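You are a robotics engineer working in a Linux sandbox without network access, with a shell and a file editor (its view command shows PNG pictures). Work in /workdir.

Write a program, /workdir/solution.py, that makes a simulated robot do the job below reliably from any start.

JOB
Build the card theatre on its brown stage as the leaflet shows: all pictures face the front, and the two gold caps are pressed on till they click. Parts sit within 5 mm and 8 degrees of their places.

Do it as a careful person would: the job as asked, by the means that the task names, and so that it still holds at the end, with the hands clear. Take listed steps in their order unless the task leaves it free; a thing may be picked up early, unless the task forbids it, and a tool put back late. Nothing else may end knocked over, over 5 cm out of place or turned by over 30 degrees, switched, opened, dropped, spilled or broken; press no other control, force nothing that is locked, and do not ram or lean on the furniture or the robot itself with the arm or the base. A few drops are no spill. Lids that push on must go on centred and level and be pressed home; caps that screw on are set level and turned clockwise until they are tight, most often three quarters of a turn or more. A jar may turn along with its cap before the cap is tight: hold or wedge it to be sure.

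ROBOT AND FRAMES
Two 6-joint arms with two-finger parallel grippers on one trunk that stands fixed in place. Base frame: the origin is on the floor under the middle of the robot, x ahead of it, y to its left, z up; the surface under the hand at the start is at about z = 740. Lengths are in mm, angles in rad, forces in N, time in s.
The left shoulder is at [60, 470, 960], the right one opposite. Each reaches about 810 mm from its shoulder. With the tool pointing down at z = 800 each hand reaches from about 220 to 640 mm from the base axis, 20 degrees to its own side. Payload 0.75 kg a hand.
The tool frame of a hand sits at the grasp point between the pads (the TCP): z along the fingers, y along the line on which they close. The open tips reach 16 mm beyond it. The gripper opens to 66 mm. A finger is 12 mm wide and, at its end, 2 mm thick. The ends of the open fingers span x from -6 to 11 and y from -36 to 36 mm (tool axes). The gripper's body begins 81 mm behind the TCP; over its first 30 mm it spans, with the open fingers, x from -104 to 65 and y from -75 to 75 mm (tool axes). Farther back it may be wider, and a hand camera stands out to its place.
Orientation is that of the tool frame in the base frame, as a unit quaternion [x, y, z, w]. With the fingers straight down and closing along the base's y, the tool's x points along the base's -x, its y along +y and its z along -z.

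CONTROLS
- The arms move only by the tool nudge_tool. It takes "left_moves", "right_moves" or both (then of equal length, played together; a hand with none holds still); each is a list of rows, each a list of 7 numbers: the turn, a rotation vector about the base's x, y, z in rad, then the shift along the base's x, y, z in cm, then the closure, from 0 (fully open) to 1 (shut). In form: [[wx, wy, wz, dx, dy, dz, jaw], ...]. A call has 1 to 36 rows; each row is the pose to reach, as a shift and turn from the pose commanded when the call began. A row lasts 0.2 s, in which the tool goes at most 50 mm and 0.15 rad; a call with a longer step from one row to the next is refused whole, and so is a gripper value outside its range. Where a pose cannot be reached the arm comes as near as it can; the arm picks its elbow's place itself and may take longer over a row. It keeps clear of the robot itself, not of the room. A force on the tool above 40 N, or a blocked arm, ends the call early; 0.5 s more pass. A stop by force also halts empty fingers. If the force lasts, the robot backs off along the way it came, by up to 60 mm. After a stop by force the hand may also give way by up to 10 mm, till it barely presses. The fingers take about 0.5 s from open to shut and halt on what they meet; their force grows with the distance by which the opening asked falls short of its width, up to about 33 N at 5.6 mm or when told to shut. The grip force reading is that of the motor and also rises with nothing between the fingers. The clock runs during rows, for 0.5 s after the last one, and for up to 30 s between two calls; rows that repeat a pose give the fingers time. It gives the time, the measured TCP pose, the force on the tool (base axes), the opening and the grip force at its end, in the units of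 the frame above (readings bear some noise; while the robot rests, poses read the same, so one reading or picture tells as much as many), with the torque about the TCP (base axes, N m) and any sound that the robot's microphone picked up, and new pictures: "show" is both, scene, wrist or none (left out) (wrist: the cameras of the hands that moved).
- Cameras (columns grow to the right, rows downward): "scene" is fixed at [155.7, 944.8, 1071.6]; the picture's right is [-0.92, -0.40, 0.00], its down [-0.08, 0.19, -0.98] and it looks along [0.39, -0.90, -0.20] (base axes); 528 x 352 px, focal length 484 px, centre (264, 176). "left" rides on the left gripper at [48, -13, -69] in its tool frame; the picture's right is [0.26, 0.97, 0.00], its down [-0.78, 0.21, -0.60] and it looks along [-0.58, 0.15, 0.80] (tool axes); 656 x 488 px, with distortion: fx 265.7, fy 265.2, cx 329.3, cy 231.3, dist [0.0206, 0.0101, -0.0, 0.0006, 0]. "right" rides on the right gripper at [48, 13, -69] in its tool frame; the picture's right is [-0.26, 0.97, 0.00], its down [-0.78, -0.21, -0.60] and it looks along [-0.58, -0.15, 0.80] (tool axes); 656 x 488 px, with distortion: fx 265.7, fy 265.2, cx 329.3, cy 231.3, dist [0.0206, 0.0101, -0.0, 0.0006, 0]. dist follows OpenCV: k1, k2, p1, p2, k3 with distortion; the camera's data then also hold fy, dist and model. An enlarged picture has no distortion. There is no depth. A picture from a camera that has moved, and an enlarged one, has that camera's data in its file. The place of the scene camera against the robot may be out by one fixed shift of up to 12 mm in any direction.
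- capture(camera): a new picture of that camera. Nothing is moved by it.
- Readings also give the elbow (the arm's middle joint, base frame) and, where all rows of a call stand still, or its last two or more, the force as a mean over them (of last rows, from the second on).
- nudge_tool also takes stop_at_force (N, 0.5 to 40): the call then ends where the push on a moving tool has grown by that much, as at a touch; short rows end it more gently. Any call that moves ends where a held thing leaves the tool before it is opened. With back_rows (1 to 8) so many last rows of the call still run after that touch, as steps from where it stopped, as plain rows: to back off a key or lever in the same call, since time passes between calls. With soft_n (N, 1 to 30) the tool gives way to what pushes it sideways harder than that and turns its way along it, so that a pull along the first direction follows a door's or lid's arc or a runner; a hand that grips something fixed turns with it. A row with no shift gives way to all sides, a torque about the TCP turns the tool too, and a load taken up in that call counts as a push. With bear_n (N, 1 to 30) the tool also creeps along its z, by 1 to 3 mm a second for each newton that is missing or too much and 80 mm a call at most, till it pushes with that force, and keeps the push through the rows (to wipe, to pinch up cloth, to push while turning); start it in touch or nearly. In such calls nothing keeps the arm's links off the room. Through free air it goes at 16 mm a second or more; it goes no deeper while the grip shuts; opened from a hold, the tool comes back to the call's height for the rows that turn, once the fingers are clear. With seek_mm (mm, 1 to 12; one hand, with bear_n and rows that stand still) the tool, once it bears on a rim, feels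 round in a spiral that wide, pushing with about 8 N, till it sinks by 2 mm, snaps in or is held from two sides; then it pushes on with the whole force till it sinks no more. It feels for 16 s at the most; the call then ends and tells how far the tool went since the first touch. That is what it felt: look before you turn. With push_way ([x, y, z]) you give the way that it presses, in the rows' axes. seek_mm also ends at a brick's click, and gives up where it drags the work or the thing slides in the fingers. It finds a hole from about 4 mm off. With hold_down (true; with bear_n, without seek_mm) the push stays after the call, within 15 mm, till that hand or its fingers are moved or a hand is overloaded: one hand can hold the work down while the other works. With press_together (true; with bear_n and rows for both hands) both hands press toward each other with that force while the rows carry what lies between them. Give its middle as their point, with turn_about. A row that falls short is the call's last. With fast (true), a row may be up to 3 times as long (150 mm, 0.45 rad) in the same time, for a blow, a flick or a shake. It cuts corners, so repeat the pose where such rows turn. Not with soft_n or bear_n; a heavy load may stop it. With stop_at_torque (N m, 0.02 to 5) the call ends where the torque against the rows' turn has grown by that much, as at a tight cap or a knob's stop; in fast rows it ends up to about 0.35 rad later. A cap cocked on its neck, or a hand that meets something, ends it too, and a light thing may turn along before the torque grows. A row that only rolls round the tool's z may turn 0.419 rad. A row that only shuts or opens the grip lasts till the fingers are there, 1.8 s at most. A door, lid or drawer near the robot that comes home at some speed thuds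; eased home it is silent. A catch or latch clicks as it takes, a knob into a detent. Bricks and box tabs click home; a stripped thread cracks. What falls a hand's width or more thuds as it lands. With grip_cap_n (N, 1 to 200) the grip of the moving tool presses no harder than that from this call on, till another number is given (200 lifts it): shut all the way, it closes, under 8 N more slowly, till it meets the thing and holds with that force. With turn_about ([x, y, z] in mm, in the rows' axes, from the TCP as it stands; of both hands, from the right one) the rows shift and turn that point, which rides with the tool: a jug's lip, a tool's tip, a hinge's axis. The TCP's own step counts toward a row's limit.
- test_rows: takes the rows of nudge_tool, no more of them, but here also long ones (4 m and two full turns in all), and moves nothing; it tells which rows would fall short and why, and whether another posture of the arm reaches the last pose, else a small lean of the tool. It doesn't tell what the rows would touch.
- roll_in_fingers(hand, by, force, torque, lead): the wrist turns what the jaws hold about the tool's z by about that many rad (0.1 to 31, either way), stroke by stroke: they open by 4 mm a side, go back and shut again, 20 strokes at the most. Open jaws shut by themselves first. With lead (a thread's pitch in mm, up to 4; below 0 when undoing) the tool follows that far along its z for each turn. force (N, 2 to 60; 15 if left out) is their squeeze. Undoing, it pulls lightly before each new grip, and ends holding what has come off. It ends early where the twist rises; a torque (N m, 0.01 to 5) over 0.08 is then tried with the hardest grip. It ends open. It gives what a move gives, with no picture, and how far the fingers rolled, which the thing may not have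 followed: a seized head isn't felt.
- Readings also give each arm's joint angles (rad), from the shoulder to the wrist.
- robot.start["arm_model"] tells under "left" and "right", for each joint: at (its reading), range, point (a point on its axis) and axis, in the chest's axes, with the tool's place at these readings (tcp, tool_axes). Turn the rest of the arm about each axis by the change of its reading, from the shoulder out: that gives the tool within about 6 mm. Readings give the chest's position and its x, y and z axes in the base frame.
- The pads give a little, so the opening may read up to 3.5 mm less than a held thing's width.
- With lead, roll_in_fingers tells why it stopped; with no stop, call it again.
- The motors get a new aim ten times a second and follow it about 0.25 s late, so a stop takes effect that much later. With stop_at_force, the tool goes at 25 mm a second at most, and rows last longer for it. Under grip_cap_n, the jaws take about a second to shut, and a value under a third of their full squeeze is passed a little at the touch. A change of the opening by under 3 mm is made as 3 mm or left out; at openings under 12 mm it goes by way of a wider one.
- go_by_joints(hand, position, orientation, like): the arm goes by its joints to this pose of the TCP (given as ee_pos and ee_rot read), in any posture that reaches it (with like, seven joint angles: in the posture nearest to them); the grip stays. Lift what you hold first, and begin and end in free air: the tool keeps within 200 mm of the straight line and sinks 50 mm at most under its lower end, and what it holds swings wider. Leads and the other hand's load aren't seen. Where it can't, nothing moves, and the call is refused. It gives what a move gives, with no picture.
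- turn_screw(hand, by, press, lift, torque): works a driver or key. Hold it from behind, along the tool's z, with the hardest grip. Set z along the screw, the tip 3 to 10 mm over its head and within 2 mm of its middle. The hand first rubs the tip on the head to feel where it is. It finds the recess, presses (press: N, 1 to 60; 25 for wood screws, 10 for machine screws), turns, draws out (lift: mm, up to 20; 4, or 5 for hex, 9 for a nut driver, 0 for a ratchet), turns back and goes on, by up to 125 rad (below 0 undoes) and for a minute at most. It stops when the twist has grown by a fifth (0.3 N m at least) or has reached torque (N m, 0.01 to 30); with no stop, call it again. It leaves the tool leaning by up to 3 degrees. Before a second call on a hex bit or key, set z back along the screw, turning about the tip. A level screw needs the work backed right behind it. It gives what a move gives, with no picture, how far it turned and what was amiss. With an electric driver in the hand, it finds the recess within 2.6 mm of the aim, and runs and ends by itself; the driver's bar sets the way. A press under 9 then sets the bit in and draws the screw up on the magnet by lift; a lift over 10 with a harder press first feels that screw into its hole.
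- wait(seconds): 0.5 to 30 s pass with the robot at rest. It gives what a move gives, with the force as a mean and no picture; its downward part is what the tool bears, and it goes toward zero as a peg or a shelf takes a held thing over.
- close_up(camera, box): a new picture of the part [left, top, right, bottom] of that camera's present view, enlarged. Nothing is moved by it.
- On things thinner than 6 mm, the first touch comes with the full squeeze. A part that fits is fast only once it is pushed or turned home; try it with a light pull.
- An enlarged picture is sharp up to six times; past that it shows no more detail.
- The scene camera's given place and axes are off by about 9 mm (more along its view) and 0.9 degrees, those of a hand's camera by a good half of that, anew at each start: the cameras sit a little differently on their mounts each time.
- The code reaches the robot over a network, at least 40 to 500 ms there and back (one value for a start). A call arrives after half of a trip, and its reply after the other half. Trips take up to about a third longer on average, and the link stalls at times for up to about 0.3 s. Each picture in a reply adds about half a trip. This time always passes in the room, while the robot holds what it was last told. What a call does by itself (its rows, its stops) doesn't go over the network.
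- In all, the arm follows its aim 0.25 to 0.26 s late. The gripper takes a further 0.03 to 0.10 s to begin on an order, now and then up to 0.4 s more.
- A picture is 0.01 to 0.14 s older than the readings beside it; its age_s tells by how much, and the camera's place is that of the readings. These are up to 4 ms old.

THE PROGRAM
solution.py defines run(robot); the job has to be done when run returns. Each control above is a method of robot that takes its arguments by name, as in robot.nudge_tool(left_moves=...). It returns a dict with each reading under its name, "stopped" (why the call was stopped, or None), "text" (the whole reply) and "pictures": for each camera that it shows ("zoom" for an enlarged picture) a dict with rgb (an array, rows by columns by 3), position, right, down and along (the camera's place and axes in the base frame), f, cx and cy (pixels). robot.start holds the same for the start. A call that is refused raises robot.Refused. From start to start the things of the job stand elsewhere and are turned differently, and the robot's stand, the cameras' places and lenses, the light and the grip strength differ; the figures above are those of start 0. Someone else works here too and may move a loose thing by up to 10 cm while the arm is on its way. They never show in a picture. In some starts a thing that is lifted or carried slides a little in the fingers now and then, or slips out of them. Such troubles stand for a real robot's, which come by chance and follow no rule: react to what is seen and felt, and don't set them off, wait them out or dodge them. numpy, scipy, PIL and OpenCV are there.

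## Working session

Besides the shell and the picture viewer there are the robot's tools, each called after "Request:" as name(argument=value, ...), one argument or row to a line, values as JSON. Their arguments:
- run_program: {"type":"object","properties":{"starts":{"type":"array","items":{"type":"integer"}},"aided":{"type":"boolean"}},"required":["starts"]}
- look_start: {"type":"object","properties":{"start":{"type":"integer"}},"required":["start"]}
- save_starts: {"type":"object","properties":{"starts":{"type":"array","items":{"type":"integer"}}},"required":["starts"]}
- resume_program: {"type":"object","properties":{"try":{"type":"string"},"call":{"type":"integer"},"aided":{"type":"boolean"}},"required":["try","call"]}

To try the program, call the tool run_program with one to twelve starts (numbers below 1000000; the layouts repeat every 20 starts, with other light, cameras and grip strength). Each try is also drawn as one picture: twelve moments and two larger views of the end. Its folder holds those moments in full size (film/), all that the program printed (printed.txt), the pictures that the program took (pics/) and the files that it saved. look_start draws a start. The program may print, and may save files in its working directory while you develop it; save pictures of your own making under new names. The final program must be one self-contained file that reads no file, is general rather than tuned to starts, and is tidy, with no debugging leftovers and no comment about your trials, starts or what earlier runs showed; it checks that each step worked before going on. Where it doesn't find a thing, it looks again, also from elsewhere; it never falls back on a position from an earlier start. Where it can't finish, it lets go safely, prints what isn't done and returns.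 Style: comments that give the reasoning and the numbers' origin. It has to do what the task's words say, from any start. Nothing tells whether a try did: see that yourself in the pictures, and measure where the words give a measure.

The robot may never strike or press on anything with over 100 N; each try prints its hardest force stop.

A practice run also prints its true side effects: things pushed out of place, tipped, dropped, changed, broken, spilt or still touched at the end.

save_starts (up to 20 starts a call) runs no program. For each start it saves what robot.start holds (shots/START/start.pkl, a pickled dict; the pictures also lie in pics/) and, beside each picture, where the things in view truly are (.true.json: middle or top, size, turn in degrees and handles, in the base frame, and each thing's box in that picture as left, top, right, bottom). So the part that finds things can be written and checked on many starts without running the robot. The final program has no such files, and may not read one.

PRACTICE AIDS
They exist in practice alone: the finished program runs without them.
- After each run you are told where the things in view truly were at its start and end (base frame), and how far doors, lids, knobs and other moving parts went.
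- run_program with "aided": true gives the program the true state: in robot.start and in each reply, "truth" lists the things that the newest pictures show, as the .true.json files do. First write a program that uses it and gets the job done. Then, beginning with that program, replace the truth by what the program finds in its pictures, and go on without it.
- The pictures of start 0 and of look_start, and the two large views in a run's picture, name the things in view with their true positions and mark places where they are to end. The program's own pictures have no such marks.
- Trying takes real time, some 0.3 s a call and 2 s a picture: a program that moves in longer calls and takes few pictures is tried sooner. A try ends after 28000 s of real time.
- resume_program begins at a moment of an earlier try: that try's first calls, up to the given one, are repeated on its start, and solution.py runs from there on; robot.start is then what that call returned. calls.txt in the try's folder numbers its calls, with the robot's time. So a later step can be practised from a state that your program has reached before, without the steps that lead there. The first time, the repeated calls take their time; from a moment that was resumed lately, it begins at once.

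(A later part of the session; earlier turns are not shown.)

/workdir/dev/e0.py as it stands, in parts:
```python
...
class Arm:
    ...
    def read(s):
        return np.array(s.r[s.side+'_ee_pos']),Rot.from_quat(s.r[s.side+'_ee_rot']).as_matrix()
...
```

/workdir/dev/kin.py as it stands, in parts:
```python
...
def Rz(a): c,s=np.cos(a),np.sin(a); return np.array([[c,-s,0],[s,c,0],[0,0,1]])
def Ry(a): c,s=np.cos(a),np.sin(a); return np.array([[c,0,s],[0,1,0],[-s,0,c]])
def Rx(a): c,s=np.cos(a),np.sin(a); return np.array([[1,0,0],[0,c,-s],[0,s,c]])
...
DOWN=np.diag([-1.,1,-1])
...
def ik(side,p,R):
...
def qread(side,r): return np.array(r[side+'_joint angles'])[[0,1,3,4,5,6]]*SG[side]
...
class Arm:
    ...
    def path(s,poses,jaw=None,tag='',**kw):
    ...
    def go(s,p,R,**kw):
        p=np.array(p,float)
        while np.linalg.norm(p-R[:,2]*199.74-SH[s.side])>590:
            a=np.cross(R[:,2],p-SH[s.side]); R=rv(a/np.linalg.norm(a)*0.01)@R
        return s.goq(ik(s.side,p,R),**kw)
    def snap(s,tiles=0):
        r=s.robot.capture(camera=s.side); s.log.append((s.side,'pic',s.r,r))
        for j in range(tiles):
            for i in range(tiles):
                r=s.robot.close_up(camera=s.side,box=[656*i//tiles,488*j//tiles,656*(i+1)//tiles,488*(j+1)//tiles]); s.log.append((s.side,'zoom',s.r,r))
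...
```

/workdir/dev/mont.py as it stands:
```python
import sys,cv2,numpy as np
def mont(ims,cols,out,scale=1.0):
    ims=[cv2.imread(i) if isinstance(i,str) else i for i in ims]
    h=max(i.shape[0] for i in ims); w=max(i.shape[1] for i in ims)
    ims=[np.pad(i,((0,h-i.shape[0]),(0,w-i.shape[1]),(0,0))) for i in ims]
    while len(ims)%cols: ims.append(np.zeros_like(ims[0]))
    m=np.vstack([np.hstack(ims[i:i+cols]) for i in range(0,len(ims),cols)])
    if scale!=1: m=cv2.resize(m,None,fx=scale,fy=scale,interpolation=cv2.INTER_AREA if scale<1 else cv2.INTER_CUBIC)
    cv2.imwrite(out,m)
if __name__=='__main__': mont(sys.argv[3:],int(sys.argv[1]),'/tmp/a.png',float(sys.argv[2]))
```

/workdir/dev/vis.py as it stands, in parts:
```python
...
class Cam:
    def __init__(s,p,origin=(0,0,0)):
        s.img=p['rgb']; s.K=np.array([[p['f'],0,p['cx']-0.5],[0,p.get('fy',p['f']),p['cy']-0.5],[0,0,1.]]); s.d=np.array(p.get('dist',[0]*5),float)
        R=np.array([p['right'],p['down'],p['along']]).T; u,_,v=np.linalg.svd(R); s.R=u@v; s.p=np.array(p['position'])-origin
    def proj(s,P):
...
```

```bash
cd /workdir && sed -i '5,14d' dev/fitfinger.py && python3 dev/fitfinger.py
```

```text
[-0.0034, 0.0914, 1.6207, 0.4049, 8.5716, 0.2139, -1.4018, 0.3415, -0.0235] [0.16 0.13 0.09 0.06 0.06 0.07 0.08 0.09 0.08 0.1  0.07 0.07 0.03 0.08 0.06 0.06 0.08 0.07 0.09 0.08 0.08 0.08 0.09 0.06 0.09 0.09 0.15 0.07 0.08 0.07 0.07 0.1  0.09 0.07 0.07 0.09 0.06 0.06 0.08
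 0.07 0.07 0.1 ]
[[ -2.62  -1.17   6.64  -0.09   0.21  -0.26]
 [  4.16  -3.26  -3.76   0.12   0.74   0.62]
 [  1.25   4.97  -2.97  -0.26   0.35  -0.28]
 [ -0.68   3.84   9.52  -1.43   0.3   -2.78]
 [  0.6   -0.55   1.94  -0.05   0.18  -0.12]
 [ -4.07  -0.38   3.43   0.05  -0.07   0.47]
 [  4.19   3.42 -10.32  -0.48  -0.02  -0.91]
 [ -3.25  -1.14  -4.53  -0.45  -2.05   0.01]
 [  2.07   1.09   2.14   0.46  -0.09   0.17]
 [  3.38  -0.65  -4.45   0.89  -0.07   0.94]
 [  1.37   2.69   5.45   0.31  -0.11   0.72]
 [ -2.6    0.52   4.28  -0.39  -0.31   0.22]
 [ -1.94   1.48  -0.71  -0.43  -1.72  -1.42]
 [  0.42  -2.85  -0.4    1.24  -0.89   0.05]]
[ 0.65  0.29 -1.19 -0.3  -0.12 -0.19] [-0.73 -0.68  0.49 -0.01 -0.42 -0.14] [3.36 2.96 5.07 0.69 0.84 0.81] [ 8.31  7.15 11.24  2.65  3.4   2.78]
```

```bash
cd /workdir && cat > /tmp/a.py <<'E'
import sys; sys.path.insert(0,'/workdir/dev')
from kin import *
# name, rack X,Y, slot X,Y, grip height over foot, half-range of grip along card, foot z at entry
parts=[('blue',-110,317,-12,0,20,42),('teal',-110,-212,52,0,28,32),('duck',-110,204,9,22,45,10),('frog',-110,-292,9,-30,42,4),('boat',-110,-352,73,-8,52,4),('reedL',-55,212,30,59,62,10),('reedR',-55,-212,30,-59,62,10),('blos',-55,312,73,51,80,8),('aut',-55,-312,73,-59,80,8),('back',110,272,94,0,122,90),('arch',110,-272,-33,0,122,90),('purp',55,272,52,0,28,80),('cream',55,-272,9,0,28,80)]
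def best(side,foot,h,hw,thmax):
    sg=1 if side=='left' else -1
    for lam in range(0,50,1):
        for th in range(0,thmax+1,3):
            for u in (hw,0):
                Rl=Ry(-lam*D); tip=foot+Rl@[0,sg*u,h]; R=Rl@Rx(-sg*th*D)@Rz(sg*90*D)@DOWN
                q=ik(side,tip-R@[3.6,0,16],R)
                if q is not None and q[2]>UA+0.25 and q[1]<1.21: return '%2d/%2d'%(lam,th)
    return '--/--'
print(' '*12,*['%-17s'%p[0] for p in parts[:7]])
for grp in (parts[:7],parts[7:]):
  print(' '*11,*['%-18s'%p[0] for p in grp])
  for lay in [(400,-115),(450,-115),(500,-115),(500,-15),(500,85),(550,-65),(550,-15),(550,35),(550,85),(600,-65),(600,35)]:
    o=np.array([*lay,0.]); row=[]
    for n,rx,ry,sx,sy,h,hw in grp:
        own,oth=('left','right') if ry>0 else ('right','left'); z=900 if n in('purp','cream') else 772
        tm=45 if h<30 and z<800 else 57 if h<60 and z<800 else 75
        row.append(best(own,o+[rx,ry,765],h,0,30)[:2]+'|'+best(own,o+[sx,sy,z],h,hw,tm)+' '+best(oth,o+[sx,sy,z],h,hw,tm)+'    ')
    print('%-11s'%str(lay),*row)
E
python3 /tmp/a.py
```

```text
             blue              teal              duck              frog              boat              reedL             reedR            
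            blue               teal               duck               frog               boat               reedL              reedR             
(400, -115)  0| 0/12  0/ 0      0| 0/ 0  0/27      0| 0/18  0/ 0      0| 0/ 0  0/36      0| 0/ 0  0/45      0| 0/15  0/ 0      0| 0/ 0  0/48    
(450, -115)  0| 0/21  0/ 0      0| 0/ 0  0/45      0| 0/30  0/ 0      0| 0/ 0  0/51      0| 0/ 0 12/54      0| 0/27  0/ 0      0| 0/ 0 11/57    
(500, -115)  0| 0/36  0/ 0      0| 0/ 0 17/45      0| 0/48  0/ 0      0| 0/ 0 17/54      0| 0/12 32/48      0| 0/42  0/12      0| 0/ 0 31/54    
(500, -15)   0| 0/ 6  0/ 0      0| 0/21  0/30      0| 0/15  0/21      0| 0/ 9  0/33      0| 0/39  2/57      0| 0/15  0/39      0| 0/ 6  0/48    
(500, 85)    0| 0/ 0  0/27      0| 8/45  0/ 3      0| 0/ 0  0/57      0| 0/36  0/ 6      0|16/48  0/24      0| 0/ 0 18/51      0| 0/33  0/18    
(550, -65)   0| 0/39  0/ 0      0| 0/33 21/42      0| 1/57  0/24      0| 0/12 18/51      0| 3/51 34/39      0| 0/51  0/45      0| 0/12 29/51    
(550, -15)   0| 0/21  0/15      0| 4/42  9/45      0| 0/33  0/39      0| 0/24  4/51      0|11/45 20/42      0| 0/33  7/51      0| 0/27 14/51    
(550, 35)    0| 0/ 9  0/27      0|13/45  1/42      0| 0/21  5/51      0| 0/39  0/36      0|21/42 10/48      0| 0/21 19/51      0| 0/39  2/60    
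(550, 85)    0| 0/ 0  2/45      0|27/42  0/27      0| 0/ 6 19/54      0| 6/54  0/21      0|35/42  3/48      0| 0/ 9 39/45      0| 3/54  0/39    
(600, -65)   0|15/42  0/21      0|13/36 45/33      0|19/48  3/48      0| 0/36 41/42      0|19/39 --/--      0|16/45 14/45      0| 0/45 --/--    
(600, 35)    0| 0/30  7/45      0|33/36 17/42      0| 1/48 23/45      0|13/45 11/45      0|40/36 26/39      0| 2/48 39/42      0|11/45 19/45    
            blos               aut                back               arch               purp               cream             
(400, -115)  0| 0/27  0/ 0      0| 0/ 0  5/63      0| 0/27  0/ 0      0| 0/ 0  0/ 0      0| 0/24  0/ 0      0| 0/ 0  0/15    
(450, -115)  0| 0/42  0/ 9      0| 0/ 0 24/54      0| 0/45  0/ 0      0| 0/ 0  0/ 9      0| 0/36  0/ 0      0| 0/ 0  0/24    
(500, -115)  0| 7/57  0/27      0| 0/ 0 48/48      0| 4/63  0/ 9      0| 0/ 0  0/21      0| 0/54  0/ 0      0| 0/ 0  0/39    
(500, -15)   0| 0/36  1/60      0| 0/24  9/57      0| 0/39  0/33      0| 0/ 0  0/ 0      0| 0/27  0/21      0| 0/ 6  0/12    
(500, 85)    0| 0/ 9 27/51      0| 0/57  0/36      0| 0/15  0/63      0| 0/12  0/ 0      0| 0/ 3  0/45      0| 0/30  0/ 0    
(550, -65)   0|13/51  8/57      0| 0/39 42/48      6|11/57  0/57      2| 0/ 0  0/21      0| 0/69  0/33      0| 0/12  0/42    
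(550, -15)   0| 5/54 17/48      0| 1/51 25/51      4| 5/63  3/60      3| 0/ 3  0/ 9      0| 0/51  0/45      0| 0/24  0/30    
(550, 35)    0| 0/51 29/45      0| 7/51 15/48      3| 1/63  7/63      5| 0/15  0/ 0      0| 0/39  0/57      0| 0/36  0/18    
(550, 85)    0| 0/36 --/--      0|15/51  7/51      2| 0/51 13/63      7| 0/27  0/ 0      0| 0/27  3/75      0| 0/48  0/ 6    
(600, -65)   0|28/42 23/45      0|10/51 --/--     15|24/48 13/45     12| 0/ 9  0/39      4|26/51  3/69      0| 0/36  1/75    
(600, 35)    0|14/45 --/--      0|22/42 30/42     12|14/54 20/54     14| 0/33  0/15      0| 7/69 19/60      3| 0/63  0/42    
```

```bash
cd /workdir && cat dev/kin.py > solution.py; cat >> solution.py <<'E'
def main(robot,log):
    L=Arm(robot,'left',log)
    def sh(): print(L.p,L.r['left_ee_pos'],L.r['left_wrist_force'],((L.q-qread('left',L.r))*1000).round(),L.r['stopped'])
    L.go([380,425,900],DOWN,jaw=1); sh()
    for z in (800,785,780,775,770,765,760,755): L.go([380,425,z],DOWN,hold=2); sh()
    for z in (785,): L.go([380,425,z],DOWN,hold=2); sh()
    for y in range(400,350,-5):
        L.go([380,y,780],DOWN,hold=2); sh()
        if L.r['stopped'] or np.linalg.norm(L.r['left_wrist_force'])>30: break
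    L.snap()
    L.go([380,420,800],DOWN); L.go([380,300,1000],DOWN,jaw=0)
E
```

```text
(no output)
```

Request:
run_program(
  starts=[6],
  aided=true,
)

```text
start 6: the program ran to its end; ended at 35 s after 23 calls; force stops 0; side effects: none; picture: runs/012_start6/film.png
truly, at the start (base frame, mm): blue waves card middle [390.0, 302.0, 775.0], turned -90.0 degrees; teal waves card middle [390.0, -227.0, 779.0], turned -90.0 degrees; duck figure middle [390.0, 189.0, 790.0], turned -90.0 degrees; frog figure middle [390.0, -307.0, 787.0], turned -90.0 degrees; boat figure middle [390.0, -367.0, 797.0], turned -90.0 degrees; reeds card middle [445.0, 197.0, 800.0], turned -90.0 degrees; reeds card middle [445.0, -227.0, 800.0], turned -90.0 degrees; blossom tree middle [443.0, 297.0, 808.0], turned -90.0 degrees; autumn tree middle [443.0, -327.0, 808.0], turned -90.0 degrees; backdrop middle [608.0, 257.0, 827.0], turned -90.0 degrees; curtain arch middle [613.0, -287.0, 827.0], turned -90.0 degrees; roof rail middle [500.0, 257.0, 773.0], turned -90.0 degrees; roof rail middle [500.0, -287.0, 773.0], turned -90.0 degrees; purple bunting card middle [555.0, 257.0, 779.0], turned -90.0 degrees; cream bunting card middle [555.0, -287.0, 779.0], turned -90.0 degrees; footlight cap middle [375.0, 69.0, 765.0], turned -90.0 degrees
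truly, at the end (base frame, mm): blue waves card middle [390.0, 302.0, 775.0], turned -90.0 degrees; teal waves card middle [390.0, -227.0, 779.0], turned -90.0 degrees; duck figure middle [390.0, 189.0, 790.0], turned -90.0 degrees; frog figure middle [390.0, -307.0, 787.0], turned -90.0 degrees; boat figure middle [390.0, -367.0, 797.0], turned -90.0 degrees; reeds card middle [445.0, 197.0, 800.0], turned -90.0 degrees; reeds card middle [445.0, -227.0, 800.0], turned -90.0 degrees; blossom tree middle [443.0, 297.0, 808.0], turned -90.0 degrees; backdrop middle [608.0, 257.0, 827.0], turned -90.0 degrees; curtain arch middle [613.0, -287.0, 827.0], turned -90.0 degrees; roof rail middle [500.0, 257.0, 773.0], turned -90.0 degrees; roof rail middle [500.0, -287.0, 773.0], turned -90.0 degrees; purple bunting card middle [555.0, 257.0, 779.0], turned -90.0 degrees; cream bunting card middle [555.0, -287.0, 779.0], turned -90.0 degrees; footlight cap middle [375.0, 69.0, 765.0], turned -90.0 degrees; footlight cap middle [375.0, -99.0, 765.0], turned -90.0 degrees
[380. 425. 900.] [377.9, 425.2, 895.7] [6.4, -1.5, -0.8] [  0. -16.   4.  -0. -11.   0.] None
[380. 425. 800.] [377.8, 424.8, 799.0] [2.2, -0.7, 2.5] [ 1. -1. -5.  2. -3. -4.] None
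[380. 425. 785.] [378.1, 424.9, 784.2] [0.4, 0.3, 2.4] [ 1. -2. -2.  2. -2. -4.] None
[380. 425. 780.] [378.4, 424.7, 778.7] [1.7, -1.1, 3.2] [ 1. -3. -3.  2. -2. -4.] None
[380. 425. 775.] [378.2, 424.9, 774.9] [-0.4, -0.4, 3.0] [ 1. -0. -2.  2. -6. -4.] None
[380. 425. 770.] [378.1, 424.8, 770.1] [1.4, -1.0, 2.0] [ 1.  1. -3.  2. -5. -4.] None
[380. 425. 765.] [377.1, 425.2, 764.9] [-1.2, 0.4, 2.4] [ 1.  0. -3.  2. -9. -4.] None
[380. 425. 760.] [377.8, 425.0, 760.0] [0.1, -0.2, 2.7] [ 0.  1. -4.  2. -6. -4.] None
[380. 425. 755.] [377.9, 425.0, 755.9] [1.5, -1.7, 5.6] [ 0.  5. -5.  2. -7. -4.] None
[380. 425. 785.] [372.9, 426.2, 776.9] [2.6, -1.4, -5.2] [  0. -21.  -8.   0.   1.  -4.] None
[380. 400. 780.] [372.4, 404.0, 777.0] [-4.6, 2.6, 3.2] [ -7.  -1. -18.   2.  -2. -14.] None
[380. 395. 780.] [373.1, 399.7, 776.8] [-4.7, 1.7, 1.8] [-10.  -2. -15.   2.  -0. -15.] None
[380. 390. 780.] [372.9, 394.9, 776.8] [-4.8, 2.3, 2.0] [ -9.  -1. -19.   2.   1. -15.] None
[380. 385. 780.] [373.0, 389.2, 776.9] [-4.9, 2.0, 1.7] [ -9.  -1. -18.   2.   1. -14.] None
[380. 380. 780.] [373.1, 384.8, 776.7] [-5.2, 1.9, 2.4] [ -9.  -1. -18.   2.  -1. -12.] None
[380. 375. 780.] [373.2, 379.7, 776.6] [-5.5, 3.0, 1.7] [ -8.  -2. -17.   2.   1. -15.] None
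[380. 370. 780.] [372.4, 377.5, 776.8] [-4.8, 3.8, 2.1] [-15.   1. -20.  -2.  -2. -12.] None
[380. 365. 780.] [372.5, 377.3, 776.8] [-8.0, 8.3, 5.9] [-27.   1. -21.  -5.  -7. -13.] None
[380. 360. 780.] [372.4, 377.1, 776.8] [-8.5, 11.8, 7.8] [-38.   3. -26. -10. -10. -12.] None
[380. 355. 780.] [372.5, 376.9, 777.0] [-9.5, 13.3, 7.3] [-50.   4. -27. -14. -15. -15.] None
```

```bash
cd /workdir && cat dev/kin.py > solution.py; cat >> solution.py <<'E'
def main(robot,log):
    L=Arm(robot,'left',log)
    def sh(): print(L.p,L.r['left_ee_pos'],L.r['left_wrist_force'],((L.q-qread('left',L.r))*1000).round(),L.r['stopped'])
    L.go([355,360,900],DOWN,jaw=1)
    L.go([355,360,780],DOWN,hold=2); sh()
    for x in range(380,460,8):
        L.go([x,360,780],DOWN,hold=2); sh()
        if L.r['stopped'] or np.linalg.norm(L.r['left_wrist_force'])>30 or L.r['left_ee_pos'][0]>385: break
E
```

```text
(no output)
```

Request:
run_program(
  starts=[6],
  aided=true,
)

```text
start 6: the program ran to its end; ended at 8 s after 5 calls; force stops 0; side effects: theatre board is still touched; picture: runs/013_start6/film.png
truly, at the start (base frame, mm): blue waves card middle [390.0, 302.0, 775.0], turned -90.0 degrees; teal waves card middle [390.0, -227.0, 779.0], turned -90.0 degrees; duck figure middle [390.0, 189.0, 790.0], turned -90.0 degrees; frog figure middle [390.0, -307.0, 787.0], turned -90.0 degrees; boat figure middle [390.0, -367.0, 797.0], turned -90.0 degrees; reeds card middle [445.0, 197.0, 800.0], turned -90.0 degrees; reeds card middle [445.0, -227.0, 800.0], turned -90.0 degrees; blossom tree middle [443.0, 297.0, 808.0], turned -90.0 degrees; autumn tree middle [443.0, -327.0, 808.0], turned -90.0 degrees; backdrop middle [608.0, 257.0, 827.0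], turned -90.0 degrees; curtain arch middle [613.0, -287.0, 827.0], turned -90.0 degrees; roof rail middle [500.0, 257.0, 773.0], turned -90.0 degrees; roof rail middle [500.0, -287.0, 773.0], turned -90.0 degrees; purple bunting card middle [555.0, 257.0, 779.0], turned -90.0 degrees; cream bunting card middle [555.0, -287.0, 779.0], turned -90.0 degrees; footlight cap middle [375.0, 69.0, 765.0], turned -90.0 degrees
truly, at the end (base frame, mm): blue waves card middle [390.0, 302.0, 775.0], turned -90.0 degrees; teal waves card middle [390.0, -227.0, 779.0], turned -90.0 degrees; duck figure middle [390.0, 189.0, 790.0], turned -90.0 degrees; frog figure middle [390.0, -307.0, 787.0], turned -90.0 degrees; boat figure middle [390.0, -367.0, 797.0], turned -90.0 degrees; reeds card middle [445.0, 197.0, 800.0], turned -90.0 degrees; reeds card middle [445.0, -227.0, 800.0], turned -90.0 degrees; blossom tree middle [443.0, 297.0, 808.0], turned -90.0 degrees; autumn tree middle [443.0, -327.0, 808.0], turned -90.0 degrees; backdrop middle [608.0, 257.0, 827.0], turned -90.0 degrees; curtain arch middle [613.0, -287.0, 827.0], turned -90.0 degrees; roof rail middle [500.0, 257.0, 773.0], turned -90.0 degrees; roof rail middle [500.0, -287.0, 773.0], turned -90.0 degrees; purple bunting card middle [555.0, 257.0, 779.0], turned -90.0 degrees; cream bunting card middle [555.0, -287.0, 779.0], turned -90.0 degrees; footlight cap middle [375.0, 69.0, 765.0], turned -90.0 degrees
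[355. 360. 780.] [352.6, 360.4, 779.6] [1.9, -1.0, 2.8] [ -1.   3.  -9.   3.   4. -11.] None
[380. 360. 780.] [368.6, 361.1, 776.3] [-8.7, 1.8, 2.5] [  8.   3. -28.   3.   4.  -5.] None
[388. 360. 780.] [369.0, 361.0, 776.2] [-19.6, 3.4, 15.7] [ 13.   9. -37.   9. -16.  -3.] None
[396. 360. 780.] [369.3, 361.1, 776.0] [-27.2, 4.1, 22.4] [ 19.  12. -49.  12. -33.  -2.] None
```

```bash
mkdir -p /workdir/src && cd /workdir
cat > src/10_geometry.py <<'E'
import cv2
import numpy as np
from scipy import ndimage
from scipy.spatial.transform import Rotation

DEG = np.pi / 180
EX, EY, EZ = np.eye(3)


# ----------------------------------------------------------------------------------------------
# Rigid motions: 4 x 4 matrices, lengths in mm
# ----------------------------------------------------------------------------------------------

def unit(v):
    v = np.asarray(v, float)
    return v / np.maximum(np.linalg.norm(v, axis=-1, keepdims=True), 1e-12)


def rot(vector):
    return cv2.Rodrigues(np.asarray(vector, float))[0]


def rotvec(matrix):
    return Rotation.from_matrix(matrix).as_rotvec()


def pose(position=(0, 0, 0), rotation=None):
    T = np.eye(4)
    T[:3, 3] = position
    if rotation is not None:
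        T[:3, :3] = rotation
    return T


def inv(T):
    return pose(-T[:3, :3].T @ T[:3, 3], T[:3, :3].T)


def apply(T, points):
    return np.asarray(points, float) @ T[:3, :3].T + T[:3, 3]


def moved(T, step):
    """T shifted by step[:3] and turned about its own origin by step[3:], both in outer axes."""
    return pose(T[:3, 3] + step[:3], rot(step[3:]) @ T[:3, :3])


def step_between(A, B):
    """The step for which moved(A, step) is B."""
    return np.r_[B[:3, 3] - A[:3, 3], rotvec(B[:3, :3] @ A[:3, :3].T)]


def shifted(T, shift):
    return pose(T[:3, 3] + shift, T[:3, :3])


def turn_about(point, vector):
    R = rot(vector)
    return pose(point - R @ point, R)


# ----------------------------------------------------------------------------------------------
# The arm's kinematics. The lengths are those of robot.start["arm_model"] with all joints at zero.
# ----------------------------------------------------------------------------------------------

UPPER_ARM = np.array([59.56, 0, 300.0])
UPPER_LENGTH = np.linalg.norm(UPPER_ARM)
STRAIGHT_ELBOW = np.arctan2(UPPER_ARM[0], UPPER_ARM[2])
FOREARM = 300.0
WRIST_TO_TCP = 199.74
FINGERS_DOWN = np.diag([-1.0, 1, -1])


def rot_y(a):
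    c, s = np.cos(a), np.sin(a)
    return np.array([[c, 0, s], [0, 1, 0], [-s, 0, c]])


def rot_z(a):
    c, s = np.cos(a), np.sin(a)
    return np.array([[c, -s, 0], [s, c, 0], [0, 0, 1]])


def arm_points(shoulder, q):
    """Elbow, wrist and tool pose for six joint angles."""
    R = rot_z(q[0]) @ rot_y(q[1])
    elbow = shoulder + R @ UPPER_ARM
    R = R @ rot_y(q[2])
    wrist = elbow + FOREARM * R[:, 2]
    R = R @ rot_z(q[3]) @ rot_y(q[4]) @ rot_z(q[5])
    return elbow, wrist, pose(wrist + WRIST_TO_TCP * R[:, 2], R)


def forward(shoulder, q):
    return arm_points(shoulder, q)[2]


def inverse(shoulder, T):
    """Joint angles with the elbow up; beyond the arm's reach, those of the straight arm."""
    w = T[:3, 3] - WRIST_TO_TCP * T[:3, 2] - shoulder
    bend = np.arccos(np.clip((w @ w - UPPER_LENGTH ** 2 - FOREARM ** 2) / (2 * UPPER_LENGTH * FOREARM), -1, 1))
    upper = np.arctan2(np.hypot(w[0], w[1]), w[2]) - np.arctan2(FOREARM * np.sin(bend),
                                                                UPPER_LENGTH + FOREARM * np.cos(bend))
    waist = np.arctan2(w[1], w[0])
    M = (rot_z(waist) @ rot_y(upper + bend)).T @ T[:3, :3]
    return np.array([waist, upper - STRAIGHT_ELBOW, bend + STRAIGHT_ELBOW, np.arctan2(M[1, 2], M[0, 2]),
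                     np.arccos(np.clip(M[2, 2], -1, 1)), np.arctan2(M[2, 1], -M[2, 0])])

E
cat > src/20_kit.py <<'E'

# ----------------------------------------------------------------------------------------------
# The kit. Its frame has the origin in the middle of the mat's top, x toward the stage's back, y to
# the left and z up. All sizes are measured in pictures against the mat's 50 mm grid.
# ----------------------------------------------------------------------------------------------

MAT, GRID, PINE, WALNUT, SHADE = (135, 145, 152), (235, 238, 235), (245, 220, 160), (160, 115, 75), (45, 30, 20)
STAGE_TOP, APRON_TOP, RACK_TOP = 18.0, 10.0, 14.0
STAGE_ROWS = -33.2 + 21.2 * np.arange(7)
RACK_ROWS = -110.0 + 55 * np.arange(5)
# Solid blocks as (x from, x to, y from, y to, top): stage, apron, two racks and the stage's four cleats.
STAGE = (-45, 105, -110, 110, STAGE_TOP)
APRON = (-75, -45, -110, 110, APRON_TOP)
RACKS = [(-126, 126, 157, 387, RACK_TOP), (-126, 126, -387, -157, RACK_TOP)]
CLEATS = [(-83, -76, -17, 17, 9), (106, 113, -17, 17, 9), (-2, 32, 111, 118, 9), (-2, 32, -118, -111, 9)]
BLOCKS = [STAGE, APRON] + RACKS + CLEATS
PEGS = [np.array([-60.0, 35, 18]), np.array([-60.0, -35, 18])]
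# A slot is flanked by two stripes of colour: row, middle, length, colour.
MARKS = [(0, 81, 30.5, (245, 80, 70)), (0, -81, 30.5, (245, 80, 70)), (1, 0, 101, (105, 175, 250)),
         (2, -30, 17, (200, 240, 110)), (2, 22.4, 21, (255, 230, 100)), (3, 58.7, 34.6, (120, 220, 90)),
         (3, -58.7, 34.6, (120, 220, 90)), (4, 0, 81, (80, 235, 215)), (5, -58.6, 22.6, (255, 165, 90)),
         (5, -8, 28.7, (250, 250, 250)), (5, 50.7, 22.4, (255, 180, 225)), (6, 0, 162, (220, 240, 252))]
STRIPE = (2.7, 6.55)
SEAM = 2.15


class Edges:
    """Points on edges that a camera can find.

    point, along: where the edge is and its direction; inward: toward the side that has the colour
    inner; outer: the other side's colour (NaN if it can be anything); width: 0 for a step, else the
    width of a line of the colour inner; face, hidden: normals of faces that have to look toward and away
    from the camera for the edge to appear so (0 for none).
    """
    FIELDS = ("point", "along", "inward", "inner", "outer", "width", "face", "hidden")

    def __init__(self, parts):
        for i, name in enumerate(self.FIELDS):
            setattr(self, name, np.concatenate([part[i] for part in parts]))

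    @staticmethod
    def line(a, b, inward, inner, outer=None, width=0.0, face=(0, 0, 0), hidden=(0, 0, 0), spacing=2.5, trim=0.7):
        a, b = np.asarray(a, float), np.asarray(b, float)
        length = np.linalg.norm(b - a)
        n = max(1, int((length - 2 * trim) / spacing))
        at = trim + (length - 2 * trim) * (np.arange(n) + 0.5) / n
        outer = [np.nan] * 3 if outer is None else outer
        rest = [np.tile(np.asarray(v, float), (n, 1)) for v in (unit(b - a), inward, inner, outer, face, hidden)]
        return [a + at[:, None] * unit(b - a), *rest[:4], np.full(n, width), *rest[4:]]

    def pick(self, which):
        return Edges([[getattr(self, name)[which] for name in self.FIELDS]])


def kit_edges():
    line, parts = Edges.line, []
    for x in range(-150, 151, 50):
        parts.append(line((x, -385, 0), (x, 385, 0), EX, GRID, MAT, 1.0, spacing=4))
    for y in range(-375, 376, 50):
        parts.append(line((-155, y, 0), (155, y, 0), EY, GRID, MAT, 1.0))
    for row, y, length, colour in MARKS:
        x, y0, y1, z = STAGE_ROWS[row], y - length / 2, y + length / 2, STAGE_TOP
        for s in (-1, 1):
            near, far = x + s * STRIPE[0], x + s * STRIPE[1]
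            parts.append(line((far, y0, z), (far, y1, z), -s * EX, colour, WALNUT))
            parts.append(line((near, y0, z), (near, y1, z), s * EX, colour, SHADE, spacing=5))
            parts.append(line((near, y0, z), (far, y0, z), EY, colour, WALNUT, spacing=0.8, trim=1.0))
            parts.append(line((near, y1, z), (far, y1, z), -EY, colour, WALNUT, spacing=0.8, trim=1.0))
    for row, x in enumerate(STAGE_ROWS):
        ends = [-110] + sorted(y + s * (n / 2 + 3) for r, y, n, _ in MARKS if r == row for s in (-1, 1)) + [110]
        for y0, y1 in zip(ends[::2], ends[1::2]):
            for s in (-SEAM, SEAM):
                parts.append(line((x + s, y0, STAGE_TOP), (x + s, y1, STAGE_TOP), EX, SHADE, WALNUT, 0.6, spacing=6))
    for block in [STAGE, APRON] + RACKS:
        x0, x1, y0, y1, z = block
        wood = PINE if block in RACKS else WALNUT
        for a, b, out in (((x0, y0), (x0, y1), -EX), ((x1, y0), (x1, y1), EX),
                          ((x0, y0), (x1, y0), -EY), ((x0, y1), (x1, y1), EY)):
            if a[0] == b[0] == STAGE[0]:
                continue
            parts.append(line((*a, z), (*b, z), -out, wood, MAT, hidden=out))
            parts.append(line((*a, z), (*b, z), -out, wood, np.multiply(wood, 0.6), face=out))
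    for x0, x1, y0, y1, z in RACKS:
        for x in RACK_ROWS:
            for s in (-SEAM, SEAM):
                parts.append(line((x + s, y0, z), (x + s, y1, z), EX, (190, 150, 80), PINE, 0.6, spacing=5))
    return Edges(parts)


def kit_colours():
    """Points on the kit's upper faces with their colours, for finding it roughly."""
    points, colours = [], []
    for x in np.arange(-152, 160, 16.0):
        for y in np.arange(-216, 220, 16.0):
            under = [b for b in BLOCKS if b[0] < x < b[1] and b[2] < y < b[3]]
            if not any(abs(x - STAGE_ROWS[r]) < 8 and abs(y - m) < n / 2 + 2 for r, m, n, _ in MARKS):
                points.append((x, y, under[0][4] if under else 0))
                colours.append(MAT if not under else WALNUT if under[0] in (STAGE, APRON) else PINE)
    for row, middle, length, colour in MARKS:
        for y in np.linspace(3 - length / 2, length / 2 - 3, int(length / 8) + 1):
            for s in (-1, 1):
                points.append((STAGE_ROWS[row] + s * np.mean(STRIPE), middle + y, STAGE_TOP))
                colours.append(0.7 * np.array(colour) + 0.3 * np.array(WALNUT))
    return np.array(points), np.array(colours, float)


KIT_EDGES = kit_edges()
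KIT_POINTS, KIT_COLOURS = kit_colours()

# The finger, measured from its outline at three openings: its end lies 16 mm beyond the TCP, spans x from
# -1.4 to 8.6 mm and is 1.6 mm thick; the slopes are per mm behind the end. The pads meet at their ends.
FINGER_END = 16.0
PINCH = np.array([3.6, 0, FINGER_END])
PAD_SLOPE = 0.0914


def finger_corner(side, gap, near, outside, back):
    """A corner of one finger's cross-section, so far back from its end, in the tool frame."""
    x = 8.57 + 0.214 * back if near else -1.4 - 0.3415 * back
    y = gap / 2 + (1.62 + 0.405 * back if outside else PAD_SLOPE * back)
    return np.array([x, side * y, FINGER_END - back])


def finger_edges(gap):
    parts, dark, light = [], (30, 30, 30), (190, 180, 160)
    for s in (-1, 1):
        middle = np.mean([finger_corner(s, gap, n, o, b) for n in (0, 1) for o in (0, 1) for b in (0, 12)], 0)
        for a, b in (((1, 1, 3), (1, 1, 38)), ((0, 0, 2), (0, 0, 38)), ((0, 0, 0), (1, 0, 0))):
            a, b = finger_corner(s, gap, *a), finger_corner(s, gap, *b)
            inward = middle - a - unit(b - a) * ((middle - a) @ unit(b - a))
            parts.append(Edges.line(a, b, unit(inward), dark, light, spacing=1.0))
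    return Edges(parts)

E
cat > src/30_vision.py <<'E'

# ----------------------------------------------------------------------------------------------
# Pictures: fitting known shapes to edges
# ----------------------------------------------------------------------------------------------

class View:
    """One picture with its lens. `place` is the camera's pose in the kit's frame, once that is known."""

    def __init__(self, picture):
        self.rgb = picture["rgb"].astype(np.float32)
        self.f = np.array([picture["f"], picture.get("fy", picture["f"])])
        self.centre = np.array([picture["cx"], picture["cy"]]) - 0.5
        self.dist = np.array(picture.get("dist", np.zeros(5)), float)
        self.size = np.array(self.rgb.shape[1::-1])
        self.place = np.eye(4)
        self.blind = np.zeros(self.rgb.shape[:2], np.uint8)

    def project(self, points):
        """Pixels of points given in the camera's frame."""
        z = np.maximum(points[..., 2], 1e-3)
        x, y = np.clip(points[..., 0] / z, -9, 9), np.clip(points[..., 1] / z, -9, 9)
        k1, k2, p1, p2, k3 = self.dist
        r2 = np.minimum(x * x + y * y, 3)
        g = 1 + r2 * (k1 + r2 * (k2 + r2 * k3))
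        bent = np.stack([x * g + 2 * p1 * x * y + p2 * (r2 + 2 * x * x),
                         y * g + p1 * (r2 + 2 * y * y) + 2 * p2 * x * y], -1)
        return bent * self.f + self.centre

    def pixels(self, points):
        return self.project(apply(inv(self.place), points))

    def rays(self, pixels):
        flat = ((np.asarray(pixels, float) - self.centre) / self.f).reshape(-1, 1, 2)
        flat = cv2.undistortPoints(flat, np.eye(3), self.dist).reshape(-1, 2)
        return unit(np.c_[flat, np.ones(len(flat))]) @ self.place[:3, :3].T

    def shows(self, pixels, margin=4):
        inside = ((pixels > margin) & (pixels < self.size - 1 - margin)).all(-1)
        at = np.clip(pixels, 0, self.size - 1).astype(int)
        return inside & (self.blind[at[..., 1], at[..., 0]] == 0)

    def sample(self, pixels, image=None):
        pixels = pixels.astype(np.float32)
        return cv2.remap(self.rgb if image is None else image, pixels[..., 0], pixels[..., 1], cv2.INTER_LINEAR,
                         borderMode=cv2.BORDER_REPLICATE)

    def mask_fingers(self, mount, gap):
        """Mark the hand's own fingers, from 3 mm outside their outline, as a part that shows nothing."""
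        for s in (-1, 1):
            corners = [finger_corner(s, gap, n, o, b) for n in (0, 1) for o in (0, 1) for b in range(0, 77, 4)]
            corners = np.array(corners + [(32, s * (gap / 2 + y), -48) for y in (6, 24)])
            corners[:, 1] = s * np.minimum(s * corners[:, 1], gap / 2 + 25)
            hull = cv2.convexHull(np.clip(self.project(apply(inv(mount), corners)), -5000, 5000).astype(np.int32))
            cv2.fillConvexPoly(self.blind, hull, 1)
        self.blind = cv2.dilate(self.blind, np.ones((2 * int(self.f[0] / 65) + 1,) * 2, np.uint8))


def behind_blocks(eye, points, blocks=BLOCKS):
    """Which points of the kit's frame the kit's own blocks hide from the eye."""
    hidden = np.zeros(len(points), bool)
    way = eye - points
    way[np.abs(way) < 1e-9] = 1e-9
    for x0, x1, y0, y1, top in blocks:
        a, b = (np.array([x0, y0, -1]) - points) / way, (np.array([x1, y1, top - 0.3]) - points) / way
        hidden |= np.maximum(np.minimum(a, b).max(1), 0) < np.maximum(a, b).min(1)
    return hidden


class Search:
    """The edges of one body in one view: for each point, how edge-like the picture is across it."""
    PITCH = 0.5

    def __init__(self, view, edges, to_camera, reach):
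        self.view = view
        eye = inv(to_camera)[:3, 3]
        sight = unit(eye - edges.point)
        cam = apply(to_camera, edges.point)
        at = view.project(cam)
        keep = (cam[:, 2] > 20) & view.shows(at)
        keep &= ((sight * edges.face).sum(1) >= 0.04 * np.abs(edges.face).max(1))
        keep &= ((sight * edges.hidden).sum(1) <= 0)
        edges, cam, at = edges.pick(keep), cam[keep], at[keep]
        R = to_camera[:3, :3]
        along = view.project(cam + 0.1 * edges.along @ R.T) - at
        inward = view.project(cam + 0.1 * edges.inward @ R.T) - at
        normal = unit(along)[:, ::-1] * [1, -1]
        scale = (normal * inward).sum(1) / 0.1
        normal *= -np.sign(scale)[:, None]
        # Points that crowd within 3 px tell the same; lines much under a pixel wide flicker.
        key = np.c_[at // 3, np.round(normal * 1.4)].astype(int)
        keep = np.zeros(len(at), bool)
        keep[np.unique(key, axis=0, return_index=True)[1]] = True
        keep &= (edges.width == 0) | (edges.width * np.abs(scale) > 0.55)
        self.edges, self.at, self.normal, scale = edges.pick(keep), at[keep], normal[keep], np.abs(scale[keep])
        self.count = len(self.at)
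        self.offsets, self.strength = np.zeros((self.count, 3)), np.zeros((self.count, 3))
        if self.count:
            self._find_peaks(reach, self.edges.width * scale)

    def _find_peaks(self, reach, widths):
        e, pad = self.edges, 14
        steps = np.arange(-int(reach / self.PITCH) - pad, int(reach / self.PITCH) + pad + 1) * self.PITCH
        line = self.at[:, None] + steps[None, :, None] * self.normal[:, None]
        tangent = (self.normal[:, ::-1] * [1, -1])[:, None]
        colours = sum(self.view.sample(line + k * tangent) for k in (-1, 0, 1)) / 3
        slope = ndimage.gaussian_filter1d(colours, 1.6, axis=1, order=1) * 5
        size = np.linalg.norm(slope, axis=2)
        contrast = unit(np.nan_to_num(e.outer - e.inner))[:, None]
        score = size * np.clip(2.5 * (slope * contrast).sum(2) / (size + 1e-6) - 0.75, 0, 1)
        # Against an unknown background only the hue on the inner side can be tested.
        free = np.isnan(e.outer[:, 0])
        off_hue = np.linalg.norm(unit(colours + 25) - unit(e.inner + 25)[:, None], axis=2)
        inside, outside = np.roll(off_hue, 4, 1), np.roll(off_hue, -4, 1)
        score[free] = size[free]
        trust = np.where(free[:, None], np.exp(-(inside / 0.25) ** 2) * np.clip(1 + 15 * (outside - inside), 0.1, 1), 1)
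        bright = ndimage.gaussian_filter1d(-(colours * contrast).sum(2), 1.6, axis=1)
        for lo, hi, k in ((0, 2, 4), (2, 4, 7), (4, 99, 12)):
            some = (widths > lo) & (widths <= hi)
            b = ndimage.gaussian_filter1d(bright[some], k / 5, axis=1)
            left, right = b - np.roll(b, k, 1), b - np.roll(b, -k, 1)
            score[some] = left + right
            trust[some] = np.clip(4 * np.minimum(left, right) / (np.abs(left + right) + 1e-6) - 0.6, 0, 1)
        peak = (score > np.roll(score, 1, 1)) & (score >= np.roll(score, -1, 1)) & self.view.shows(line, 1)
        peak[:, :pad] = peak[:, -pad:] = False
        merit = np.where(peak, score * trust, 0)
        best = np.argsort(-merit, axis=1)[:, :3].clip(1, len(steps) - 2)
        before, top, after = (np.take_along_axis(score, best + k, 1) for k in (-1, 0, 1))
        fine = np.clip(0.5 * (before - after) / np.minimum(before - 2 * top + after, -1e-6), -1, 1)
        self.offsets = steps[best] + self.PITCH * fine
        # Grain and wood pattern reach a contrast of about 10 grey levels.
        merit = np.maximum(np.take_along_axis(merit, best, 1) - 10, 0)
        self.strength = merit / (merit + 20) * np.sqrt(merit / (merit[:, :1] + 1e-6))

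    def misfit(self, to_camera, spread):
        """For each point: the distance in px to its likeliest edge, and how far to trust that."""
        now = ((self.view.project(apply(to_camera, self.edges.point)) - self.at) * self.normal).sum(1)
        gaps = self.offsets - now[:, None]
        weights = self.strength / (1 + (gaps / (2 * spread)) ** 2) ** 2
        best = weights.argmax(1)[:, None]
        return np.take_along_axis(gaps, best, 1)[:, 0], np.take_along_axis(weights, best, 1)[:, 0]

    def slopes(self, camera, body):
        """How each point's offset changes with a step of the body, as moved() takes it."""
        points = apply(body, self.edges.point)
        cam = apply(inv(camera), points)
        at = self.view.project(cam)
        g = np.stack([((self.view.project(cam + 0.01 * camera[k, :3]) - at) * self.normal).sum(1) / 0.01
                      for k in range(3)], 1)
        return np.c_[g, np.cross(points - body[:3, 3], g)]


class Fit:
    """A body's pose fitted to its edges in some views.

    sights: (view, the camera's pose, edges); guess and firmness: the pose expected and the inverse of its
    covariance; reaches: how far to search in each round, in px of a picture that isn't enlarged.
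    """

    def __init__(self, sights, guess, firmness, reaches, start=None):
        self.pose = guess if start is None else start
        for reach in reaches:
            searches = [(Search(view, edges, inv(camera) @ self.pose, reach * max(1, view.f[0] / 400)), camera)
                        for view, camera, edges in sights]
            searches = [(s, camera) for s, camera in searches if s.count]
            for spread in np.geomspace(reach / 2, max(reach / 8, 0.35), 5):
                self.firmness, pull = firmness.copy(), firmness @ step_between(self.pose, guess)
                for s, camera in searches:
                    px = spread * max(1, s.view.f[0] / 500)
                    gap, weight = s.misfit(inv(camera) @ self.pose, px)
                    # Neighbouring points share their errors, so four of them count as one.
                    J, weight = s.slopes(camera, self.pose), weight / (4 * px ** 2)
                    self.firmness += J.T @ (J * weight[:, None])
                    pull += J.T @ (weight * gap)
                self.pose = moved(self.pose, np.linalg.solve(self.firmness, pull))
        self.searches, self.expected, self.found = searches, 0, 0
        for s, camera in searches:
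            px = max(1, s.view.f[0] / 500)
            gap, weight = s.misfit(inv(camera) @ self.pose, px)
            s.hit = (np.abs(gap) < 0.9 * px) & (weight > 0.1)
            self.expected += s.count
            self.found += int(s.hit.sum())
        self.share = self.found / max(self.expected, 1)


def colour_features(rgb):
    log = np.log(rgb + 20)
    return np.stack([log[..., 0] - log[..., 1], log[..., 1] - log[..., 2], 0.3 * log.mean(-1)], -1).astype(np.float32)


def likeness(view, features, kits):
    """How well the kit's colours match the picture, for each of many poses of it in the camera's frame."""
    wanted, out = colour_features(KIT_COLOURS), []
    for some in np.array_split(kits, len(kits) // 500 + 1):
        cam = np.einsum("nij,pj->npi", some[:, :3, :3], KIT_POINTS, optimize=True) + some[:, None, :3, 3]
        at = view.project(cam)
        seen = (view.shows(at, 0) & (cam[..., 2] > 20))[..., None]
        count = seen.sum(1, keepdims=True) + 1e-6
        a, b = view.sample(at, features) * seen, wanted * seen
        a, b = (a - a.sum(1, keepdims=True) / count) * seen, (b - b.sum(1, keepdims=True) / count) * seen
        match = (a * b).sum((1, 2)) / np.sqrt((a * a).sum((1, 2)) * (b * b).sum((1, 2)) + 1e-6)
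        out.append(match * (count.ravel() / len(KIT_POINTS)) ** 0.3)
    return np.concatenate(out)


def match_colours(view, kit, spread, rng):
    """Improve a rough pose of the kit in the camera's frame by random search; spread is in the kit's axes."""
    mean, root = np.zeros(6), np.diag(spread)
    px_per_mm = view.f[0] / np.linalg.norm(kit[:3, 3])
    for blur in (9, 9, 6, 6, 4, 4, 3, 3, 2, 2, 1.5, 1.5, 1.5, 1.5):
        features = colour_features(cv2.GaussianBlur(view.rgb, (0, 0), blur * px_per_mm))
        steps = mean + rng.standard_normal((400, 6)) @ root.T
        score = likeness(view, features, np.array([kit @ moved(np.eye(4), s) for s in steps]))
        best = steps[np.argsort(0.002 * ((steps / spread) ** 2).sum(1) - score)[:40]]
        root = np.linalg.cholesky((best - mean).T @ (best - mean) / len(best) + np.diag(spread * 0.02) ** 2)
        mean = best.mean(0)
    return kit @ moved(np.eye(4), mean)

E
cat > dev/lib.py <<'E'
import glob,json,pickle,os,sys,time
sys.path.insert(0,'/workdir/dev')
for _f in sorted(glob.glob('/workdir/src/*.py')): exec(compile(open(_f).read(),_f,'exec'))
from mont import mont
np.set_printoptions(precision=2,suppress=True,linewidth=200)
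LAY=[(550,85),(450,-115),(600,-65),(600,35),(600,35),(500,-115),(500,-15),(450,-65),(500,-15),(400,-65),(500,85),(550,-65),(600,35),(500,-15),(500,85),(550,35),(550,-15),(450,35),(450,35),(400,-115)]
def loadpic(f):
    j=json.load(open(f.replace('.png','.json'))); j['rgb']=cv2.imread(f)[:,:,::-1].copy(); return j
def campose(p):
    u,_,v=np.linalg.svd(np.array([p['right'],p['down'],p['along']]).T); return pose(p['position'],u@v)
def kitpose(s): return pose((*LAY[s%20],756))
def drawfit(fit,view,sc=2,im=None):
    if im is None: im=cv2.resize(view.rgb[:,:,::-1].astype(np.uint8),None,fx=sc,fy=sc,interpolation=cv2.INTER_CUBIC)
    for s,cam in fit.searches:
        if s.view is not view: continue
        at=view.project(apply(inv(cam)@fit.pose,s.edges.point))
        for p,h in zip(at,s.hit): cv2.circle(im,tuple((((p+.5)*sc-.5)*16).astype(int)),18,(0,170,0) if h else (255,0,255),-1,cv2.LINE_AA,4)
    return im
E
cat > /tmp/a.py <<'E'
import sys; sys.path.insert(0,'/workdir/dev')
from lib import *
rng=np.random.default_rng(0); ims=[]; out={}
for d,st,ks in (('010_start9',9,(5,12,19,26,33,48,55,69,76)),('005_start6',6,(7,9,50,52,56,59,63))):
  for k in ks:
    f=glob.glob(f'runs/{d}/pics/{k:03d}_*.png')[0]; p=loadpic(f); v=View(p); v.blind[200:]=1
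    v.blind|=cv2.dilate(cv2.morphologyEx((v.rgb.max(2)<80).astype('u1'),cv2.MORPH_OPEN,np.ones((11,11))),np.ones((7,7)))
    g=inv(campose(p))@kitpose(st); t=time.time()
    k1=match_colours(v,g,np.array([20,20,8,.06,.06,.06]),rng); t1=time.time()
    E=KIT_EDGES.pick(~behind_blocks(inv(k1)[:3,3],KIT_EDGES.point))
    fit=Fit([(v,np.eye(4),E)],k1,np.diag(1/np.array([20,20,20,.1,.1,.1])**2),(8,4,2))
    e=step_between(np.eye(4),g@inv(fit.pose))
    print(k,fit.found,fit.expected,e[:3],e[3:]/DEG,step_between(k1,fit.pose)*[1,1,1,57,57,57],'%.1f %.2f'%(t1-t,time.time()-t1))
    ims.append(drawfit(fit,v,1.4)[:320]); out[f]=fit.pose
pickle.dump(out,open('/tmp/poses.pkl','wb'))
mont([ims[i] for i in (0,1,3,6,10,14)],2,'/tmp/a.png')
E
python3 /tmp/a.py
```

```text
5 1358 1632 [  4.46 -10.91   5.74] [-3.08 -0.1   5.31] [  0.11   4.89 -10.33   2.27  -4.01  -2.53] 1.4 0.13
12 1132 1252 [ 6.2  -7.36  5.45] [-2.37  0.33  4.39] [  8.51   5.81 -12.05   4.74  -1.75  -0.44] 1.3 0.07
19 1024 1122 [ 7.41 -4.94  8.  ] [-2.44 -4.35  2.6 ] [-0.66  2.32 -1.2   0.61  0.74  0.74] 1.1 0.08
26 554 637 [ 7.16 -4.61  8.68] [-2.56 -4.38  2.89] [ 0.44  1.9  -3.9   0.5   1.96  0.99] 1.1 0.06
33 1228 1319 [12.61 -2.35 10.66] [-2.66 -2.33  5.49] [-0.72  2.45 -0.52  0.69 -0.66  0.73] 1.2 0.10
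48 1299 1783 [-1.96  3.75  5.96] [-0.79 -0.59 -2.06] [-0.63  1.17 -3.04  0.05  1.32  1.19] 1.1 0.11
55 1124 1286 [-3.78  1.95  6.97] [-0.05 -0.44 -2.13] [-2.08  2.08 -4.65  0.87  1.02 -0.05] 1.2 0.08
69 922 1107 [1.64 2.   4.95] [-1.66  1.34 -1.68] [-1.56  3.6  -6.36 -0.32 -2.76 -0.23] 1.2 0.07
76 1184 1409 [-1.21  0.7   6.14] [-1.05 -0.06 -2.92] [0.28 0.2  0.61 1.54 0.72 0.44] 1.2 0.08
7 843 920 [ 1.39 -5.02  9.89] [-1.15 -1.65  0.82] [ 2.35  1.17 -6.13 -2.16  2.37 -0.92] 1.2 0.09
9 486 525 [ 0.9  -5.02 10.42] [-1.18 -1.49  0.95] [ 2.26  0.3  -4.03 -0.44  1.62 -1.98] 1.4 0.06
50 329 410 [-1.82 -4.5   9.  ] [1.16 0.61 1.97] [-2.81  3.99 -5.54 -1.42  0.14  0.46] 1.1 0.04
52 355 418 [-1.68 -4.68  8.8 ] [1.18 0.86 1.61] [-0.46  2.78 -2.27 -1.49  0.03 -0.43] 1.1 0.04
56 963 1038 [-2.31  2.56 -7.01] [ 1.96 -1.58  1.24] [ 0.36  2.69 -1.55  0.76 -0.57 -1.16] 1.1 0.07
59 597 668 [-0.82  2.73 -6.52] [ 1.84 -1.78  1.35] [ 1.64  1.61  0.73 -0.55 -0.41 -1.  ] 1.2 0.05
63 969 1084 [-4.05 -0.83 -6.12] [-0.91 -0.58  1.98] [-1.49 -0.82  0.09 -0.94  0.78 -1.11] 1.1 0.07
```

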